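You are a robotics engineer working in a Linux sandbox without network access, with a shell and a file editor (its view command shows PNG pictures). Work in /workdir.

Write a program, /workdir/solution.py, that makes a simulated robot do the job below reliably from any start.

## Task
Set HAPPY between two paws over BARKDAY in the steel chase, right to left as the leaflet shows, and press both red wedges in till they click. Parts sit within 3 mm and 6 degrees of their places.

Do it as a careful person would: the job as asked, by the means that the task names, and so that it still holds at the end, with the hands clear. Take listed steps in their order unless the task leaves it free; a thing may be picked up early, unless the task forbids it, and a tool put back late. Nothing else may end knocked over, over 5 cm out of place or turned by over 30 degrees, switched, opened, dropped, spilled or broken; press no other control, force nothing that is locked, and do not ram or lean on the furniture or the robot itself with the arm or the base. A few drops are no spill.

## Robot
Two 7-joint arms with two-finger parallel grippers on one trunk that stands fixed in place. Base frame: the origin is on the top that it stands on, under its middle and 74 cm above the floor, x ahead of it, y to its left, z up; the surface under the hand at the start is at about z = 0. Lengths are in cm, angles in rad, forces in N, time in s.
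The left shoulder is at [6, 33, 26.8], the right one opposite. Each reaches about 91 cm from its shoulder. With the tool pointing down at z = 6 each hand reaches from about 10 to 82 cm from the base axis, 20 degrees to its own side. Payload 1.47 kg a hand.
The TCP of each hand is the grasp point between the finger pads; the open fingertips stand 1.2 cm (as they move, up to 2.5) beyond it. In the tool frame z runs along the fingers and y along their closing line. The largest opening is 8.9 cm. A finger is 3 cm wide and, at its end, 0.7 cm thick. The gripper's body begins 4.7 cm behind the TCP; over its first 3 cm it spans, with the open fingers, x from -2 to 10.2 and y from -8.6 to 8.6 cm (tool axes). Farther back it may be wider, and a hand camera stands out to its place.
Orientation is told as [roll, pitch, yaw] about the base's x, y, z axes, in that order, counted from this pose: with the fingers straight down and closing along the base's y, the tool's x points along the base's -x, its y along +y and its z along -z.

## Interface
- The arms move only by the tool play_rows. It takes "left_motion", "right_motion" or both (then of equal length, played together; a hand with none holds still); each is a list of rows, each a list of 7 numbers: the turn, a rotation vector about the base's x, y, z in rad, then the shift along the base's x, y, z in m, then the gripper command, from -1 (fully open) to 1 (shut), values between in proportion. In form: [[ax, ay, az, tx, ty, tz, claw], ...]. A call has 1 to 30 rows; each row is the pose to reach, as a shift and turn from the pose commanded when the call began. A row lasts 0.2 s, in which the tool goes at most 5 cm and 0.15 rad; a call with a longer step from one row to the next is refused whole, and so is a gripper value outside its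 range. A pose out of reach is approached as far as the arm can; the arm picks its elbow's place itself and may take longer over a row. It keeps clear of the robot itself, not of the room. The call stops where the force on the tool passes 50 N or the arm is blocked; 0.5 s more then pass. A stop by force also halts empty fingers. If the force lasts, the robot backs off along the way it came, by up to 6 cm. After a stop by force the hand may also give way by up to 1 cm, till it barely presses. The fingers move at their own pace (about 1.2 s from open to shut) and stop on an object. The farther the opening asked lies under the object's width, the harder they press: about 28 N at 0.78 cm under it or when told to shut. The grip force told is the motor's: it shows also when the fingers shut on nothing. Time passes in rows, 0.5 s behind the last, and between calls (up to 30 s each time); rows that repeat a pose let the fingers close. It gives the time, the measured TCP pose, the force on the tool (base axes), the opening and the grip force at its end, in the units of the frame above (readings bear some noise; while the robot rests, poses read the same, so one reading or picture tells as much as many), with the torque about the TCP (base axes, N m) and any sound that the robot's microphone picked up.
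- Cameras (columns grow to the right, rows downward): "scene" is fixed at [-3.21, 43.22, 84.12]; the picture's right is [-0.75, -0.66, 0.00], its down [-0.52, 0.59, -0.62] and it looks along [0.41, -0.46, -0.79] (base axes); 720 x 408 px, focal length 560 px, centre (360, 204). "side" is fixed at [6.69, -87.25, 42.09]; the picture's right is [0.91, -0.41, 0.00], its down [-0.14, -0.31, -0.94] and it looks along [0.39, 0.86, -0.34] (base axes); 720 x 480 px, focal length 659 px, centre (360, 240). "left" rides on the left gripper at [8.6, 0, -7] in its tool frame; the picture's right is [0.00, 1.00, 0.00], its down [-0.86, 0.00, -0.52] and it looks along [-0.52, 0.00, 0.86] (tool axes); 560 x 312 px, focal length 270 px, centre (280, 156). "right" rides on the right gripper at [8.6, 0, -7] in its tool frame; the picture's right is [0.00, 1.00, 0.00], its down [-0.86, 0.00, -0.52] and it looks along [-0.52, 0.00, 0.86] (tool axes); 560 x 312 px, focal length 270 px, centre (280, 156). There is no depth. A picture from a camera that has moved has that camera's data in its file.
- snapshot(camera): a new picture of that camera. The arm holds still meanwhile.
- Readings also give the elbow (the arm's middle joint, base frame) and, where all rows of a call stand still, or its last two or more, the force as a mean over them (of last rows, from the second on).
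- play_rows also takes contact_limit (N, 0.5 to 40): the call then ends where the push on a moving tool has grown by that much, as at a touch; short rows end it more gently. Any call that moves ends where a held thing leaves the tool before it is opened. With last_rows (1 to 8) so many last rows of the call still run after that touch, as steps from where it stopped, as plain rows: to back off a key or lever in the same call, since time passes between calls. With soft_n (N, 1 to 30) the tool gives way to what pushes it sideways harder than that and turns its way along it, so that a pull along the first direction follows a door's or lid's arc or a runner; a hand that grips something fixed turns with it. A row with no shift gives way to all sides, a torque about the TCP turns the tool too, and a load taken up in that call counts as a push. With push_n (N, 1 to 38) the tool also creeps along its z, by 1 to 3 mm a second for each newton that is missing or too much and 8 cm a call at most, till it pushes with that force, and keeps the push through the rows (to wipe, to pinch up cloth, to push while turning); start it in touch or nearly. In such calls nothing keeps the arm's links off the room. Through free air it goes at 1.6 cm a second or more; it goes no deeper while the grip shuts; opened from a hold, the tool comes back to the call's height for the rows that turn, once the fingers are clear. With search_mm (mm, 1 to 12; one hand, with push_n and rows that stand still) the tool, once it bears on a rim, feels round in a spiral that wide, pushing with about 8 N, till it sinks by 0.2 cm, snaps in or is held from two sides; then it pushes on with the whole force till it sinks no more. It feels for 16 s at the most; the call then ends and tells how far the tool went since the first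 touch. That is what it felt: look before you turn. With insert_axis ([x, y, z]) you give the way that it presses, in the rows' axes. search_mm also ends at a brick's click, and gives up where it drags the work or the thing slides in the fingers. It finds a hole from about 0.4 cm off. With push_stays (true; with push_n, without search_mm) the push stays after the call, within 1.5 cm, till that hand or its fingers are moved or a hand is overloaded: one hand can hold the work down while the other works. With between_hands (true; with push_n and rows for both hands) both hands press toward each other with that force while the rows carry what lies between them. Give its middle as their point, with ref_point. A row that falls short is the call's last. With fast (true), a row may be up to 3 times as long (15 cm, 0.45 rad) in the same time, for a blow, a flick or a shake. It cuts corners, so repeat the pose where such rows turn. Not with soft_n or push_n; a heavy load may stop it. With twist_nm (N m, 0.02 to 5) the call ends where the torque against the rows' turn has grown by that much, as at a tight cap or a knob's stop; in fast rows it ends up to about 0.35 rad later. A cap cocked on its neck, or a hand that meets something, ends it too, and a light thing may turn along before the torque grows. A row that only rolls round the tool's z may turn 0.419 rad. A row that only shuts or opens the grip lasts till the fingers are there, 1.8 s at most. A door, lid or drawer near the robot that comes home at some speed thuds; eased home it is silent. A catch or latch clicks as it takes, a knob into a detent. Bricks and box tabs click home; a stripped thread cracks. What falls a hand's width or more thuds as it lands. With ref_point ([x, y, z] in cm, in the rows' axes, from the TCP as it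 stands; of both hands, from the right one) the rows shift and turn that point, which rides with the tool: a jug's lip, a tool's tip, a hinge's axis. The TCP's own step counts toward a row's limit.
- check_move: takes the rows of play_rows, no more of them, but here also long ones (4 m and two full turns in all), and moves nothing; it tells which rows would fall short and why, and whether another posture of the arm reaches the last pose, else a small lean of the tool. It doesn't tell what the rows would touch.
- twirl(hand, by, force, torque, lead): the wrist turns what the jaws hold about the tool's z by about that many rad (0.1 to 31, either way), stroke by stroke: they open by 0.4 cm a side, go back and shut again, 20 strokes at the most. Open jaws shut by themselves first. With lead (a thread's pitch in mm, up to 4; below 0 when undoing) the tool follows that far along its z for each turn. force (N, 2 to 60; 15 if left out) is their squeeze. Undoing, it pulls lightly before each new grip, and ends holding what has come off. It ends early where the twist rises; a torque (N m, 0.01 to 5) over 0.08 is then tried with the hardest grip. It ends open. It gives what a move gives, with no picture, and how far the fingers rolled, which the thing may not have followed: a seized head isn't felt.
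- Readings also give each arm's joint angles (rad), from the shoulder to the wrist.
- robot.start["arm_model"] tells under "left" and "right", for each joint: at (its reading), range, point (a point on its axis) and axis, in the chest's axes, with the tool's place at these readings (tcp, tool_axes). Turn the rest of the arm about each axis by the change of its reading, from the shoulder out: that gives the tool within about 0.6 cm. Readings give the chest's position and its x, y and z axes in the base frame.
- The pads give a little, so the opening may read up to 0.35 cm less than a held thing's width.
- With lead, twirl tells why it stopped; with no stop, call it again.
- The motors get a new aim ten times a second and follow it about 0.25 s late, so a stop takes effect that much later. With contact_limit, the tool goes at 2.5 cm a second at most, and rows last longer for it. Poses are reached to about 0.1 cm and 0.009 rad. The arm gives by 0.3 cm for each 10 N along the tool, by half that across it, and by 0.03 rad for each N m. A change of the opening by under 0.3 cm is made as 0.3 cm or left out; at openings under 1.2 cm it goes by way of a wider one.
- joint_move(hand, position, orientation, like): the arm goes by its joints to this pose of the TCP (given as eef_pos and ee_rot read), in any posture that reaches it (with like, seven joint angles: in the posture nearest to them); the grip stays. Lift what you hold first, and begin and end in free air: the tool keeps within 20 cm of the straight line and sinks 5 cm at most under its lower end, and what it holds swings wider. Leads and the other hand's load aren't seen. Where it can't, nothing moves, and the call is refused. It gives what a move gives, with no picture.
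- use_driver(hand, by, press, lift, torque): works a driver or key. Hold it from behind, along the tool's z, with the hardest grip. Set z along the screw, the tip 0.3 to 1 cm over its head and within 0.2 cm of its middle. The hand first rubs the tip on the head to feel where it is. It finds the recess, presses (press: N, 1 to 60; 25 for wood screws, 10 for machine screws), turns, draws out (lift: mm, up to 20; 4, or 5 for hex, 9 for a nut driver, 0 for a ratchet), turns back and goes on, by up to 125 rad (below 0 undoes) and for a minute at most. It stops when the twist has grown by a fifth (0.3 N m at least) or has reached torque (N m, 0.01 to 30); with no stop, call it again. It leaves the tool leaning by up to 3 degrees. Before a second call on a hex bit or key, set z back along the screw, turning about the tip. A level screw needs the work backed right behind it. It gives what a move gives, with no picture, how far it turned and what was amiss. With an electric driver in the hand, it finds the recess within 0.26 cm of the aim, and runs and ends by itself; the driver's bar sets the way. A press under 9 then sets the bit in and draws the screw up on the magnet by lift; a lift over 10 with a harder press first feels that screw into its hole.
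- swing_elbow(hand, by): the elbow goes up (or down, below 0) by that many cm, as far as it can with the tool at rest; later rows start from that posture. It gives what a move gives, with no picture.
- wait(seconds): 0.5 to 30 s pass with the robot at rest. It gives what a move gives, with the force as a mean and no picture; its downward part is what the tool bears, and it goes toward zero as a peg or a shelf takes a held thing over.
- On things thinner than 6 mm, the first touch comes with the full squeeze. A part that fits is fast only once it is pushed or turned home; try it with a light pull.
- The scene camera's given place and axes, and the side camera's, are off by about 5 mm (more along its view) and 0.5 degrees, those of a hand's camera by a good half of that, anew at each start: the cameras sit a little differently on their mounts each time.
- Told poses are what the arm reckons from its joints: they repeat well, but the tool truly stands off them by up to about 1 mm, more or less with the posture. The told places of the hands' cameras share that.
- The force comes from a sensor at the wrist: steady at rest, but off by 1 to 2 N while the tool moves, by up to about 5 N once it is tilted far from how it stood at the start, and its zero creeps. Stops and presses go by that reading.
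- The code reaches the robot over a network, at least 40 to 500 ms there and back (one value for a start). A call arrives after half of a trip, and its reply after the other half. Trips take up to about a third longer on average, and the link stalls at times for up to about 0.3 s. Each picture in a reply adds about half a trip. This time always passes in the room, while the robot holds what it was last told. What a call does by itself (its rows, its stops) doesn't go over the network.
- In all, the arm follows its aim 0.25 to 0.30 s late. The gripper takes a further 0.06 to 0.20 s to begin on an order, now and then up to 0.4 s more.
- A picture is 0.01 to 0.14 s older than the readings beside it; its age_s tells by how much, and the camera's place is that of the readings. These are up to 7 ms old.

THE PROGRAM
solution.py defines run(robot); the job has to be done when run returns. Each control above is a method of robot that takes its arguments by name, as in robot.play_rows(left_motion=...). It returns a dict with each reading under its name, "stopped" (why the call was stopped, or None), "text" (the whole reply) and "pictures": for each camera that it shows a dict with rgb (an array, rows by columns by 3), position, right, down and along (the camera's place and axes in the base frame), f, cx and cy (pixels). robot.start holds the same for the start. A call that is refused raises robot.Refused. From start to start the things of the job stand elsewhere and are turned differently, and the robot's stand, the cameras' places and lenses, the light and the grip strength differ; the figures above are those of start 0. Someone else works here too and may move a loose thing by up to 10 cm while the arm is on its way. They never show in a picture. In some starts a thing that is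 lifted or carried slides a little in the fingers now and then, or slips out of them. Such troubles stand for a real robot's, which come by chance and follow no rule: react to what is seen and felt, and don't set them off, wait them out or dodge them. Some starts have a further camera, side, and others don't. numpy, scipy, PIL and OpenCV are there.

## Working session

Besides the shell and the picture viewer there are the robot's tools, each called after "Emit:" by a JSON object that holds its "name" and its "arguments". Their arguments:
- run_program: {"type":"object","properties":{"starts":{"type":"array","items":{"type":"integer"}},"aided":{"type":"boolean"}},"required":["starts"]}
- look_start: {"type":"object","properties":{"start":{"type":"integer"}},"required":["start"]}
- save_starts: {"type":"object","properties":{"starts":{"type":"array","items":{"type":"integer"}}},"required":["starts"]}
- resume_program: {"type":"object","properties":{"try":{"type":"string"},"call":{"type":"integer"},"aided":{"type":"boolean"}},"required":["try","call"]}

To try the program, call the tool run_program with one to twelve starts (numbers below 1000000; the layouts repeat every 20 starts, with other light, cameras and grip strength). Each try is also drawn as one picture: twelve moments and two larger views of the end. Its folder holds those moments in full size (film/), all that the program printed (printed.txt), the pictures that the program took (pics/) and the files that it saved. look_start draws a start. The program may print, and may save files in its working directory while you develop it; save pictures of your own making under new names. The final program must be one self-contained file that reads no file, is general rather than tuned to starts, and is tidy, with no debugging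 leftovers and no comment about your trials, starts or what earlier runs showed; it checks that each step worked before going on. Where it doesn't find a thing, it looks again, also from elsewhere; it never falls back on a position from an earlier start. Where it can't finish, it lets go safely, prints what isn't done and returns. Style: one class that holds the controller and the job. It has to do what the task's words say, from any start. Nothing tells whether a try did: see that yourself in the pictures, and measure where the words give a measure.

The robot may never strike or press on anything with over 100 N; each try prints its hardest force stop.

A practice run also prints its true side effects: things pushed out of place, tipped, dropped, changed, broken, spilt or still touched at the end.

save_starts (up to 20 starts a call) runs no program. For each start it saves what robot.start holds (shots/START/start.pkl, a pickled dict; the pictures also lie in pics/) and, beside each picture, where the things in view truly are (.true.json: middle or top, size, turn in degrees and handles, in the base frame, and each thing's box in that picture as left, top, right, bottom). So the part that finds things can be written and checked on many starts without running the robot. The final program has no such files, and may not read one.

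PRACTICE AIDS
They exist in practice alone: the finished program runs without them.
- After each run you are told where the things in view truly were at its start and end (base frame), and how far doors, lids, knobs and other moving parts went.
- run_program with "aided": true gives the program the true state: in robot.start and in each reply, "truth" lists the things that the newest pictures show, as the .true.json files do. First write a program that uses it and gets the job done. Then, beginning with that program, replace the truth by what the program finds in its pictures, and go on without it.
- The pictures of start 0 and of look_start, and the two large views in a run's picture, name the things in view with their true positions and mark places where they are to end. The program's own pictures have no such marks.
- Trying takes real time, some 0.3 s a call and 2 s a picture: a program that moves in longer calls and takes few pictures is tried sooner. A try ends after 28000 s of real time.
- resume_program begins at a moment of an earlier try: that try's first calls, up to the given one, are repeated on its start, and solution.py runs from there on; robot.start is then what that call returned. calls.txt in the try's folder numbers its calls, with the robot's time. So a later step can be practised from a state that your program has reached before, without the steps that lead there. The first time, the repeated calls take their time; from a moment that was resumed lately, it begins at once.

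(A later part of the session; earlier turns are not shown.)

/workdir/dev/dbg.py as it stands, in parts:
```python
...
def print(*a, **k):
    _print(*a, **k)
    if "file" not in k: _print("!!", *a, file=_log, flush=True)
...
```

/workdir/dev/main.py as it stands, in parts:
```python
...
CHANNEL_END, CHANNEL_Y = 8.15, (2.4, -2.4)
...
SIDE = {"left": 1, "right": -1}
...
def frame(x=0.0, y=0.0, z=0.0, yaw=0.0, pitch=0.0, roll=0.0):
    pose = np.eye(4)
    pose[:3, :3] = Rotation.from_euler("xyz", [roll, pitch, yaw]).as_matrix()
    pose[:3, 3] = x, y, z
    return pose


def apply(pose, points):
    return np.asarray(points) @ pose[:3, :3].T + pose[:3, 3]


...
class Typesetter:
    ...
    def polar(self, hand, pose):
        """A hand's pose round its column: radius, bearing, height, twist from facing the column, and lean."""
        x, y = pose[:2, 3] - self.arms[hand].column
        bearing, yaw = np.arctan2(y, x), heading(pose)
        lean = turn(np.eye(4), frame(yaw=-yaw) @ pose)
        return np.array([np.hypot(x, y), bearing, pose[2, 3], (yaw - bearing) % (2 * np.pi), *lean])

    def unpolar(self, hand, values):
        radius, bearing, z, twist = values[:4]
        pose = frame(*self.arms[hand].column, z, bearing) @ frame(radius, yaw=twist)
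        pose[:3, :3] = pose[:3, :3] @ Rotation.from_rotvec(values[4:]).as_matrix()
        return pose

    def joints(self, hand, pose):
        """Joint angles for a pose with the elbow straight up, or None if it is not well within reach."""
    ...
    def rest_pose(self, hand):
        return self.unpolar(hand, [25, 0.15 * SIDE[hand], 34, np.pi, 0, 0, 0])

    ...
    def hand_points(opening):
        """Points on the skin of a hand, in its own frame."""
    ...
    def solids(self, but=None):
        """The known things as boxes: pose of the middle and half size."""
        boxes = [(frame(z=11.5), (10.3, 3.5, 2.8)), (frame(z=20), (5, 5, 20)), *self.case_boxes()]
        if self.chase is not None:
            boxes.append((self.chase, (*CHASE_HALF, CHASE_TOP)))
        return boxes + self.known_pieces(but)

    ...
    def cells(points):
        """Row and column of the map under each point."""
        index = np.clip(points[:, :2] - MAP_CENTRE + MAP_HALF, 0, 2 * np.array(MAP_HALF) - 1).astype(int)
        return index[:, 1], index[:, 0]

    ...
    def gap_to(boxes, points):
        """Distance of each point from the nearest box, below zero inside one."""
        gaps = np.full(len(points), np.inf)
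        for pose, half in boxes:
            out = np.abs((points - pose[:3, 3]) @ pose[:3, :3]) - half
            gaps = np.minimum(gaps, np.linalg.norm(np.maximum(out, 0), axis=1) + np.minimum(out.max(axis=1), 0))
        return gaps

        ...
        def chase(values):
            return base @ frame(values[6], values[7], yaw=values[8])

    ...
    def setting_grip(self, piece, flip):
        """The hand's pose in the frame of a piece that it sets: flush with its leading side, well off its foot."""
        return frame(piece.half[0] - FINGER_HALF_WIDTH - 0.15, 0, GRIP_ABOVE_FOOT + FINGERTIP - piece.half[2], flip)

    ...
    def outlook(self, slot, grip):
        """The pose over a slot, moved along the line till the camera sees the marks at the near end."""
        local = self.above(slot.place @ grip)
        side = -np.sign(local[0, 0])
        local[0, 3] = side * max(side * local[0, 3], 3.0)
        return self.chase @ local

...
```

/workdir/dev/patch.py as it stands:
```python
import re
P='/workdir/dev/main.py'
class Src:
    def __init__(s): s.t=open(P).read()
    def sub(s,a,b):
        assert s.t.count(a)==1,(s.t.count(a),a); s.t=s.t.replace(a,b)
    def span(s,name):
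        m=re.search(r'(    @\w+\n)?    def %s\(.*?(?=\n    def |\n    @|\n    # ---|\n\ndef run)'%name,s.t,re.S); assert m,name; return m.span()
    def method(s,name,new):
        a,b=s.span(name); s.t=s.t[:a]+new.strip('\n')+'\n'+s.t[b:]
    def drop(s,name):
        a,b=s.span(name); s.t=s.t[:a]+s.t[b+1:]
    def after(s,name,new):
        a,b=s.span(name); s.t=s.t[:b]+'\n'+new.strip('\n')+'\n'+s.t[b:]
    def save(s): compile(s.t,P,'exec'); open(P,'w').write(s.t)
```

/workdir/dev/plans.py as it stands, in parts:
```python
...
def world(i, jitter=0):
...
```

```bash
cd /workdir; export PYTHONPATH=dev:$PYTHONPATH; python - <<'EOF'
from plans import *
def why(t,hand,pose):
    skin=t.hand_points(3.52); P=apply(pose,skin); high=P[:,2]>18
    G={'solid':t.gap_to(t.solids(),P),'terr':P[:,2]-t.terrain[t.cells(P)]}
    for name,arm in t.arms.items():
        G['col'+name]=np.linalg.norm(P[:,:2]-arm.column,axis=1)-np.where(high,9.5,7.5)
        if name!=hand:
            G['sh']=np.where(high,np.linalg.norm(P[:,:2]-(arm.column-[0,6.5*SIDE[name]]),axis=1)-7,99)
            G['rest']=np.linalg.norm(P-apply(t.rest_pose(name),[0,0,10]),axis=1)-12
    return ' '.join(f'{k}:{g.min():.1f}@{skin[g.argmin()].round(0)}' for k,g in G.items() if g.min()<0.1), t.joints(hand,pose) is not None
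for i,ks in ((12,(0,7,8)),(13,(7,8,9)),(4,(6,14))):
    t=world(i); t.stock=[]
    for k in ks:
        slot=t.slots[k]
        for hand in SIDE:
            for f in (0,np.pi):
                g=t.setting_grip(slot,f); seat=t.chase@frame(-.1)@slot.place@g
                print(i,slot.name,hand,int(f),t.polar(hand,seat)[[0,3]],'dR %.1f'%t.polar('right',seat)[0],why(t,hand,seat),why(t,hand,t.outlook(slot,g)))
print(t.arms['left'].limits.T)
EOF
```

```text
12 paw left 0 [57.73  6.07] dR 20.5 ('', False) ('', True)
12 paw left 3 [57.73  2.92] dR 20.5 ('', True) ('', True)
12 paw right 0 [20.51  4.24] dR 20.5 ('', False) ('', True)
12 paw right 3 [20.51  1.1 ] dR 20.5 ('', False) ('', True)
12 B left 0 [56.88  6.15] dR 16.4 ('sh:-0.1@[ 2. -6. 14.]', False) ('', False)
12 B left 3 [56.88  3.01] dR 16.4 ('sh:-0.1@[-2.  6. 14.]', True) ('sh:-0.1@[-2.  6. 11.]', True)
12 B right 0 [16.39  4.1 ] dR 16.4 ('', False) ('', True)
12 B right 3 [16.39  0.96] dR 16.4 ('', False) ('', False)
12 A left 0 [54.9   6.14] dR 17.6 ('', False) ('', False)
12 A left 3 [54.9  3. ] dR 17.6 ('', True) ('', True)
12 A right 0 [17.61  4.01] dR 17.6 ('', False) ('', True)
12 A right 3 [17.61  0.87] dR 17.6 ('', False) ('', False)
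13 B left 0 [63.37  6.11] dR 21.3 ('', False) ('', False)
13 B left 3 [63.37  2.97] dR 21.3 ('', True) ('rest:-2.5@[-5.  0. 26.]', True)
13 B right 0 [21.32  4.58] dR 21.3 ('', False) ('', True)
13 B right 3 [21.32  1.44] dR 21.3 ('', False) ('', True)
13 A left 0 [61.4   6.11] dR 21.7 ('', False) ('', False)
13 A left 3 [61.4   2.96] dR 21.7 ('', True) ('rest:-1.3@[-5.  0. 26.]', True)
13 A right 0 [21.67  4.49] dR 21.7 ('', False) ('', True)
13 A right 3 [21.67  1.35] dR 21.7 ('', False) ('', True)
13 R left 0 [59.23  6.1 ] dR 22.3 ('', False) ('', False)
13 R left 3 [59.23  2.96] dR 22.3 ('', True) ('rest:-0.2@[-5.  0. 26.]', True)
13 R right 0 [22.25  4.39] dR 22.3 ('', False) ('', True)
13 R right 3 [22.25  1.25] dR 22.3 ('', False) ('', True)
4 paw left 0 [55.84  2.93] dR 18.9 ('', True) ('', True)
4 paw left 3 [55.84  6.07] dR 18.9 ('', False) ('', True)
4 paw right 0 [18.88  0.93] dR 18.9 ('', False) ('', False)
4 paw right 3 [18.88  4.07] dR 18.9 ('', False) ('', True)
4 wedge left 0 [58.14  2.94] dR 17.6 ('', True) ('', True)
4 wedge left 3 [58.14  6.08] dR 17.6 ('', False) ('', True)
4 wedge right 0 [17.58  1.04] dR 17.6 ('', False) ('', False)
4 wedge right 3 [17.58  4.18] dR 17.6 ('', False) ('', True)
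[[-3.05 -2.02 -3.05 -0.05 -3.05 -1.66 -3.05]
 [ 3.05  2.06  3.05  3.16  3.05  3.11  3.05]]
```

```bash
cd /workdir; export PYTHONPATH=dev:$PYTHONPATH; python - <<'EOF'
from patch import Src
s=Src()
s.method('rest_pose','''
    def rest_pose(self, hand):
        """High up, and turned outward far enough to leave the whole chase to the other hand."""
        outward = 0.15
        if self.chase is not None:
            x, y = (apply(self.chase, [[k * CHANNEL_END, 0, 0] for k in (1, -1)])[:, :2] - self.arms[hand].column).T
            outward = np.clip(0.8 + np.max(SIDE[hand] * np.arctan2(y, x)), outward, 0.9)
        return self.unpolar(hand, [25, outward * SIDE[hand], 34, np.pi, 0, 0, 0])
''')
s.sub("shoulder, axis=1) - 7)","shoulder, axis=1) - 6)")
s.save()
EOF
python - <<'EOF'
from plans import *
for i in range(20):
    t=world(i); print(i,[round(float(t.polar(h,t.rest_pose(h))[1]),2) for h in SIDE],end='; ')
EOF
echo; (python dev/plans.py 3 4 6 7 > tmp/o1.txt 2>&1 &) ; python dev/plans.py 12 13 18 19 > tmp/o2.txt 2>&1; sleep 10; cat tmp/o1.txt tmp/o2.txt
```

```text
0 [0.15, -0.22]; 1 [0.15, -0.15]; 2 [0.15, -0.35]; 3 [0.15, -0.15]; 4 [0.15, -0.26]; 5 [0.15, -0.26]; 6 [0.15, -0.2]; 7 [0.15, -0.15]; 8 [0.15, -0.15]; 9 [0.15, -0.15]; 10 [0.15, -0.18]; 11 [0.15, -0.36]; 12 [0.15, -0.26]; 13 [0.15, -0.6]; 14 [0.15, -0.15]; 15 [0.15, -0.16]; 16 [0.15, -0.15]; 17 [0.15, -0.49]; 18 [0.15, -0.23]; 19 [0.15, -0.19]; 
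3 paw[1111] H[1111]* A[1111] P[1111]* P[1111] Y[1111] paw[1111] B[1111] A[1111] R[1111]* K[1111] D[1111] A[1111]* Y[1111]* wedge[1111] wedge[1111]? 9s
4 paw[1111] H[1111] A[1111] P[1011] P[1000]* Y[1000]* paw[1000]* B[1111] A[1111] R[1111]* K[1111]* D[1111] A[1111] Y[1111]* wedge[1000]* wedge[1100]? 10s
6 paw[1111] H[1111] A[1111] P[1111] P[1111] Y[1111] paw[1111] B[1111] A[1111] R[1111]* K[1111]* D[1111] A[1111] Y[1111]* wedge[1111] wedge[0101]? 7s
7 paw[1111] H[1111]* A[1111] P[1111]* P[1111] Y[1111]* paw[1111] B[1111]* A[1111] R[1111] K[1111]* D[1111] A[1111]* Y[1111]* wedge[1111]* wedge[1111]? 13s
12 paw[0100] H[0100]* A[0111] P[1111] P[1111]* Y[1111] paw[1111]* B[0100] A[0100] R[0100]* K[0100]* D[0100]* A[0110]* Y[0110]* wedge[1111] wedge[0110]? 19s
13 paw[1111] H[1111] A[1111] P[1111] P[1111] Y[1111] paw[1111]* B[0100] A[0100] R[0100]* K[0111] D[0111]* A[0111] Y[0111] wedge[1111] wedge[0111]? 9s
18 paw[1111] H[1111] A[1111] P[1111] P[1111] Y[1111] paw[1111] B[1111] A[1111] R[1111]* K[1111] D[1011] A[1011] Y[1011]* wedge[1111] wedge[1011]? 3s
19 paw[1111] H[1111] A[1111] P[1111] P[1111] Y[1111] paw[1111] B[1111] A[1111] R[1111] K[1111]* D[1111] A[1111] Y[1111] wedge[1111] wedge[0101]? 2s
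```

```bash
cd /workdir; cat dev/main.py dev/dbg.py > solution.py
```

```text
(no output)
```

Emit:
{"name": "run_program", "arguments": {"starts": [22,24,28,32,33,23], "aided": true}}

```text
start 22: the program ran to its end; ended at 1093 s after 617 calls; force stops 0; side effects: none; picture: runs/019_start22/film.png
truly, at the start (base frame, cm): steel type chase middle [34.0, -14.4, 0.9], turned 173.0 degrees; paw print type middle [38.8, 3.9, 3.6], turned -68.0 degrees; letter h type middle [41.2, -55.2, 3.6], turned -101.0 degrees; letter a type middle [40.3, 0.0, 3.6], turned -68.0 degrees; letter p type middle [31.6, 5.5, 3.6], turned -68.0 degrees; letter p type middle [43.5, -42.8, 3.6], turned -101.0 degrees; letter y type middle [34.0, 15.5, 3.6], turned -68.0 degrees; paw print type middle [38.4, -37.6, 3.6], turned -101.0 degrees; letter b type middle [37.2, 7.8, 3.6], turned -68.0 degrees; letter a type middle [34.8, -2.3, 3.6], turned -68.0 degrees; letter r type middle [36.9, -45.8, 3.6], turned -101.0 degrees; letter k type middle [28.5, 13.3, 3.6], turned -68.0 degrees; letter d type middle [44.3, -38.7, 3.6], turned -101.0 degrees; letter a type middle [42.0, -51.1, 3.6], turned -101.0 degrees; letter y type middle [36.1, -50.0, 3.6], turned -101.0 degrees; red locking wedge middle [33.2, 1.6, 3.5], turned -68.0 degrees
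truly, at the end (base frame, cm): steel type chase middle [34.0, -14.4, 0.9], turned 173.0 degrees; paw print type middle [26.7, -15.9, 1.9], turned 173.0 degrees; letter h type middle [28.9, -16.2, 1.9], turned 173.0 degrees; letter a type middle [31.0, -16.5, 1.9], turned 173.0 degrees; letter p type middle [33.1, -16.7, 1.9], turned 173.0 degrees; letter p type middle [35.0, -16.9, 1.9], turned 173.0 degrees; letter y type middle [36.9, -17.2, 1.9], turned 173.0 degrees; paw print type middle [39.2, -17.5, 1.9], turned 173.0 degrees; letter b type middle [27.1, -11.1, 1.9], turned 173.0 degrees; letter a type middle [29.2, -11.4, 1.9], turned 173.0 degrees; letter r type middle [31.3, -11.7, 1.9], turned 173.0 degrees; letter k type middle [33.4, -11.9, 1.9], turned 173.0 degrees; letter d type middle [35.5, -12.2, 1.9], turned 173.0 degrees; letter a type middle [37.7, -12.5, 1.9], turned 173.0 degrees; letter y type middle [39.8, -12.7, 1.9], turned 172.0 degrees; red locking wedge middle [41.1, -17.7, 1.8], turned -7.0 degrees
Taking stock again: stopped in row 20 (right hand): the held thing left the tool; the commanded pose is now the measured one
Taking stock again: the lines are not as they were set

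start 24: the program ran to its end; ended at 1494 s after 767 calls; force stops 0; side effects: none; picture: runs/019_start24/film.png
truly, at the start (base frame, cm): steel type chase middle [22.6, -14.7, 0.9], turned 93.0 degrees; paw print type middle [24.5, 10.2, 3.6], turned -72.0 degrees; letter h type middle [29.5, -50.6, 3.6], turned -94.0 degrees; letter a type middle [25.8, 6.2, 3.6], turned -72.0 degrees; letter p type middle [17.4, 12.3, 3.6], turned -72.0 degrees; letter p type middle [30.4, -38.1, 3.6], turned -94.0 degrees; letter y type middle [20.5, 22.1, 3.6], turned -72.0 degrees; paw print type middle [24.7, -33.5, 3.6], turned -94.0 degrees; letter b type middle [23.1, 14.2, 3.6], turned -72.0 degrees; letter a type middle [20.1, 4.3, 3.6], turned -72.0 degrees; letter r type middle [24.1, -41.8, 3.6], turned -94.0 degrees; letter k type middle [14.8, 20.2, 3.6], turned -72.0 degrees; letter d type middle [30.7, -33.9, 3.6], turned -94.0 degrees; letter a type middle [29.8, -46.4, 3.6], turned -94.0 degrees; letter y type middle [23.8, -46.0, 3.6], turned -94.0 degrees; red locking wedge middle [18.8, 8.3, 3.5], turned -72.0 degrees
truly, at the end (base frame, cm): steel type chase middle [22.6, -14.7, 0.9], turned 93.0 degrees; paw print type middle [19.9, -7.8, 1.9], turned 93.0 degrees; letter h type middle [20.0, -10.0, 1.9], turned 93.0 degrees; letter a type middle [20.1, -12.2, 1.9], turned 93.0 degrees; letter p type middle [20.2, -14.2, 1.9], turned 93.0 degrees; letter p type middle [20.3, -16.1, 1.9], turned 93.0 degrees; letter y type middle [20.4, -18.1, 1.9], turned 93.0 degrees; paw print type middle [20.5, -20.3, 1.9], turned 93.0 degrees; letter b type middle [24.7, -7.5, 1.9], turned 93.0 degrees; letter a type middle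 [24.7, -9.6, 1.9], turned 93.0 degrees; letter r type middle [24.9, -11.7, 1.9], turned 93.0 degrees; letter k type middle [25.0, -13.8, 1.9], turned 93.0 degrees; letter d type middle [25.1, -15.9, 1.9], turned 93.0 degrees; letter a type middle [25.2, -18.0, 1.9], turned 93.0 degrees; letter y type middle [25.3, -20.2, 1.9], turned 93.0 degrees; red locking wedge middle [20.6, -22.3, 1.8], turned 92.0 degrees
Taking stock again: there is no clear way for the hand
Taking stock again: the arm fell short
Taking stock again: the arm fell short
Taking stock again: the arm fell short
Taking stock again: the arm fell short

start 28: the program ran to its end; ended at 904 s after 473 calls; force stops 0; side effects: none; picture: runs/019_start28/film.png
truly, at the start (base frame, cm): steel type chase middle [31.2, -3.7, 0.9], turned -68.0 degrees; paw print type middle [29.3, 17.7, 3.6], turned -116.0 degrees; letter h type middle [34.4, -39.4, 3.6], turned -79.0 degrees; letter a type middle [27.5, 14.0, 3.6], turned -116.0 degrees; letter p type middle [25.8, 24.1, 3.6], turned -116.0 degrees; letter p type middle [32.1, -27.1, 3.6], turned -79.0 degrees; letter y type middle [34.9, 29.1, 3.6], turned -116.0 degrees; paw print type middle [25.4, -24.0, 3.6], turned -79.0 degrees; letter b type middle [31.2, 21.5, 3.6], turned -116.0 degrees; letter a type middle [22.1, 16.6, 3.6], turned -116.0 degrees; letter r type middle [26.9, -32.3, 3.6], turned -79.0 degrees; letter k type middle [29.5, 31.7, 3.6], turned -116.0 degrees; letter d type middle [31.3, -22.9, 3.6], turned -79.0 degrees; letter a type middle [33.6, -35.3, 3.6], turned -79.0 degrees; letter y type middle [27.7, -36.4, 3.6], turned -79.0 degrees; red locking wedge middle [24.0, 20.4, 3.5], turned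 -116.0 degrees
truly, at the end (base frame, cm): steel type chase middle [31.2, -3.7, 0.9], turned -68.0 degrees; paw print type middle [36.1, -9.3, 1.9], turned -68.0 degrees; letter h type middle [35.3, -7.3, 1.9], turned -68.0 degrees; letter a type middle [34.5, -5.3, 1.9], turned -68.0 degrees; letter p type middle [33.7, -3.4, 1.9], turned -68.0 degrees; letter p type middle [33.0, -1.6, 1.9], turned -68.0 degrees; letter y type middle [32.2, 0.2, 1.9], turned -68.0 degrees; paw print type middle [31.4, 2.3, 1.9], turned -68.0 degrees; letter b type middle [31.7, -11.3, 1.9], turned -68.0 degrees; letter a type middle [30.9, -9.3, 1.9], turned -68.0 degrees; letter r type middle [30.1, -7.4, 1.9], turned -68.0 degrees; letter k type middle [29.3, -5.4, 1.9], turned -68.0 degrees; letter d type middle [28.5, -3.4, 1.9], turned -68.0 degrees; letter a type middle [27.7, -1.5, 1.9], turned -68.0 degrees; letter y type middle [26.9, 0.5, 1.9], turned -68.0 degrees; red locking wedge middle [30.6, 4.1, 1.8], turned -68.0 degrees

start 32: the program ran to its end; ended at 919 s after 523 calls; force stops 0; side effects: none; picture: runs/019_start32/film.png
truly, at the start (base frame, cm): steel type chase middle [20.4, -15.9, 0.9], turned -85.0 degrees; paw print type middle [20.1, 9.5, 3.6], turned -94.0 degrees; letter h type middle [24.2, -47.7, 3.6], turned -90.0 degrees; letter a type middle [19.8, 5.3, 3.6], turned -94.0 degrees; letter p type middle [14.4, 14.1, 3.6], turned -94.0 degrees; letter p type middle [24.3, -35.1, 3.6], turned -90.0 degrees; letter y type middle [21.0, 22.0, 3.6], turned -94.0 degrees; paw print type middle [18.4, -30.9, 3.6], turned -90.0 degrees; letter b type middle [20.4, 13.7, 3.6], turned -94.0 degrees; letter a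 type middle [13.8, 5.7, 3.6], turned -94.0 degrees; letter r type middle [18.3, -39.3, 3.6], turned -90.0 degrees; letter k type middle [15.0, 22.5, 3.6], turned -94.0 degrees; letter d type middle [24.4, -30.9, 3.6], turned -90.0 degrees; letter a type middle [24.3, -43.5, 3.6], turned -90.0 degrees; letter y type middle [18.3, -43.5, 3.6], turned -90.0 degrees; red locking wedge middle [14.1, 9.9, 3.5], turned -94.0 degrees
truly, at the end (base frame, cm): steel type chase middle [20.4, -15.9, 0.9], turned -85.0 degrees; paw print type middle [23.4, -22.7, 1.9], turned -85.0 degrees; letter h type middle [23.2, -20.5, 1.9], turned -85.0 degrees; letter a type middle [23.0, -18.4, 1.9], turned -85.0 degrees; letter p type middle [22.8, -16.3, 1.9], turned -85.0 degrees; letter p type middle [22.6, -14.5, 1.9], turned -85.0 degrees; letter y type middle [22.5, -12.5, 1.9], turned -85.0 degrees; paw print type middle [22.3, -10.3, 1.9], turned -85.0 degrees; letter b type middle [18.7, -23.3, 1.9], turned -85.0 degrees; letter a type middle [18.4, -21.2, 1.9], turned -85.0 degrees; letter r type middle [18.2, -19.1, 1.9], turned -85.0 degrees; letter k type middle [18.1, -17.0, 1.9], turned -85.0 degrees; letter d type middle [17.9, -14.9, 1.9], turned -85.0 degrees; letter a type middle [17.7, -12.8, 1.9], turned -85.0 degrees; letter y type middle [17.5, -10.6, 1.9], turned -85.0 degrees; red locking wedge middle [22.1, -8.3, 1.8], turned -84.0 degrees

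start 33: the program ran to its end; ended at 747 s after 429 calls; force stops 0; side effects: none; picture: runs/019_start33/film.png
truly, at the start (base frame, cm): steel type chase middle [27.8, -20.3, 0.9], turned -81.0 degrees; paw print type middle [25.0, 6.4, 3.6], turned -56.0 degrees; letter h type middle [31.4, -55.3, 3.6], turned -72.0 degrees; letter a type middle [27.4, 3.0, 3.6], turned -56.0 degrees; letter p type middle [17.7, 6.5, 3.6], turned -56.0 degrees; letter p type middle [27.6, -43.4, 3.6], turned -72.0 degrees; letter y type middle [17.9, 16.8, 3.6], turned -56.0 degrees; paw print type middle [20.5, -41.2, 3.6], turned -72.0 degrees; letter b type middle [22.6, 9.9, 3.6], turned -56.0 degrees; letter a type middle [22.5, -0.4, 3.6], turned -56.0 degrees; letter r type middle [23.1, -49.2, 3.6], turned -72.0 degrees; letter k type middle [12.9, 13.4, 3.6], turned -56.0 degrees; letter d type middle [26.3, -39.4, 3.6], turned -72.0 degrees; letter a type middle [30.1, -51.3, 3.6], turned -72.0 degrees; letter y type middle [24.4, -53.2, 3.6], turned -72.0 degrees; red locking wedge middle [20.1, 3.0, 3.5], turned -56.0 degrees
truly, at the end (base frame, cm): steel type chase middle [27.8, -20.3, 0.9], turned -81.0 degrees; paw print type middle [31.4, -26.8, 1.9], turned -81.0 degrees; letter h type middle [31.0, -24.6, 1.9], turned -81.0 degrees; letter a type middle [30.6, -22.5, 1.9], turned -81.0 degrees; letter p type middle [30.3, -20.5, 1.9], turned -81.0 degrees; letter p type middle [30.0, -18.6, 1.9], turned -81.0 degrees; letter y type middle [29.7, -16.6, 1.9], turned -81.0 degrees; paw print type middle [29.3, -14.5, 1.9], turned -81.0 degrees; letter b type middle [26.6, -27.7, 1.9], turned -81.0 degrees; letter a type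 middle [26.3, -25.6, 1.9], turned -81.0 degrees; letter r type middle [25.9, -23.5, 1.9], turned -81.0 degrees; letter k type middle [25.6, -21.5, 1.9], turned -81.0 degrees; letter d type middle [25.3, -19.4, 1.9], turned -81.0 degrees; letter a type middle [24.9, -17.2, 1.9], turned -81.0 degrees; letter y type middle [24.6, -15.1, 1.9], turned -81.0 degrees; red locking wedge middle [29.0, -12.5, 1.8], turned -80.0 degrees

start 23: the program ran to its end; ended at 1610 s after 807 calls; force stops 0; side effects: none; picture: runs/019_start23/film.png
truly, at the start (base frame, cm): steel type chase middle [26.9, -3.4, 0.9], turned -90.0 degrees; paw print type middle [26.2, 19.5, 3.6], turned -127.0 degrees; letter h type middle [25.2, -41.4, 3.6], turned -106.0 degrees; letter a type middle [23.7, 16.2, 3.6], turned -127.0 degrees; letter p type middle [23.9, 26.5, 3.6], turned -127.0 degrees; letter p type middle [28.6, -29.3, 3.6], turned -106.0 degrees; letter y type middle [33.7, 29.7, 3.6], turned -127.0 degrees; paw print type middle [24.0, -23.6, 3.6], turned -106.0 degrees; letter b type middle [28.7, 22.9, 3.6], turned -127.0 degrees; letter a type middle [18.9, 19.7, 3.6], turned -127.0 degrees; letter r type middle [21.7, -31.7, 3.6], turned -106.0 degrees; letter k type middle [28.9, 33.2, 3.6], turned -127.0 degrees; letter d type middle [29.7, -25.3, 3.6], turned -106.0 degrees; letter a type middle [26.4, -37.4, 3.6], turned -106.0 degrees; letter y type middle [20.6, -35.8, 3.6], turned -106.0 degrees; red locking wedge middle [21.4, 23.1, 3.5], turned -127.0 degrees
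truly, at the end (base frame, cm): steel type chase middle [26.9, -3.5, 0.9], turned -90.0 degrees; paw print type middle [29.4, -10.5, 1.9], turned -90.0 degrees; letter h type middle [29.3, -8.3, 1.9], turned -90.0 degrees; letter a type middle [29.3, -6.1, 1.9], turned -90.0 degrees; letter p type middle [29.3, -4.1, 1.9], turned -90.0 degrees; letter p type middle [29.3, -2.2, 1.9], turned -90.0 degrees; letter y type middle [29.4, -0.2, 1.9], turned -90.0 degrees; paw print type middle [29.3, 2.1, 1.9], turned -91.0 degrees; letter b type middle [24.6, -10.6, 1.9], turned -90.0 degrees; letter a type middle [24.6, -8.5, 1.9], turned -90.0 degrees; letter r type middle [24.5, -6.4, 1.9], turned -90.0 degrees; letter k type middle [24.5, -4.3, 1.9], turned -90.0 degrees; letter d type middle [24.5, -2.2, 1.9], turned -90.0 degrees; letter a type middle [24.5, 0.0, 1.9], turned -90.0 degrees; letter y type middle [24.5, 2.1, 1.9], turned -90.0 degrees; red locking wedge middle [29.4, 4.0, 1.8], turned -90.0 degrees
Taking stock again: the P is no longer between the fingers
Taking stock again: the wedge is not seen in its place
Taking stock again: the arm fell short
Taking stock again: the arm fell short
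```

```bash
cd /workdir && ls runs | tail -20 && wc -l dev/main.py dev/dbg.py && cat dev/sum.sh
```

```text
014_start32
014_start33
014_start38
014_start39
015_start24
015_start27
015_start32
015_start33
016_start32
017_start32
018_start24
018_start27
018_start32
018_start33
019_start22
019_start23
019_start24
019_start28
019_start32
019_start33
 1426 dev/main.py
   62 dev/dbg.py
 1488 total
#!/bin/bash
# usage: sum.sh run
for d in /workdir/runs/$1_start*; do echo "== $(basename $d): plans $(grep -c '== PLAN' $d/log.txt) relays $(grep '== PLAN' $d/log.txt | grep -vc 'goal None') searches $(grep -c 'first touch' $d/log.txt) snaps $(grep -c 'heard.*snap' $d/log.txt)"; grep -n '^!!\|heard' $d/log.txt | grep -v 'heard.*snap' | cut -c1-200 | head -${2:-6}; done
```

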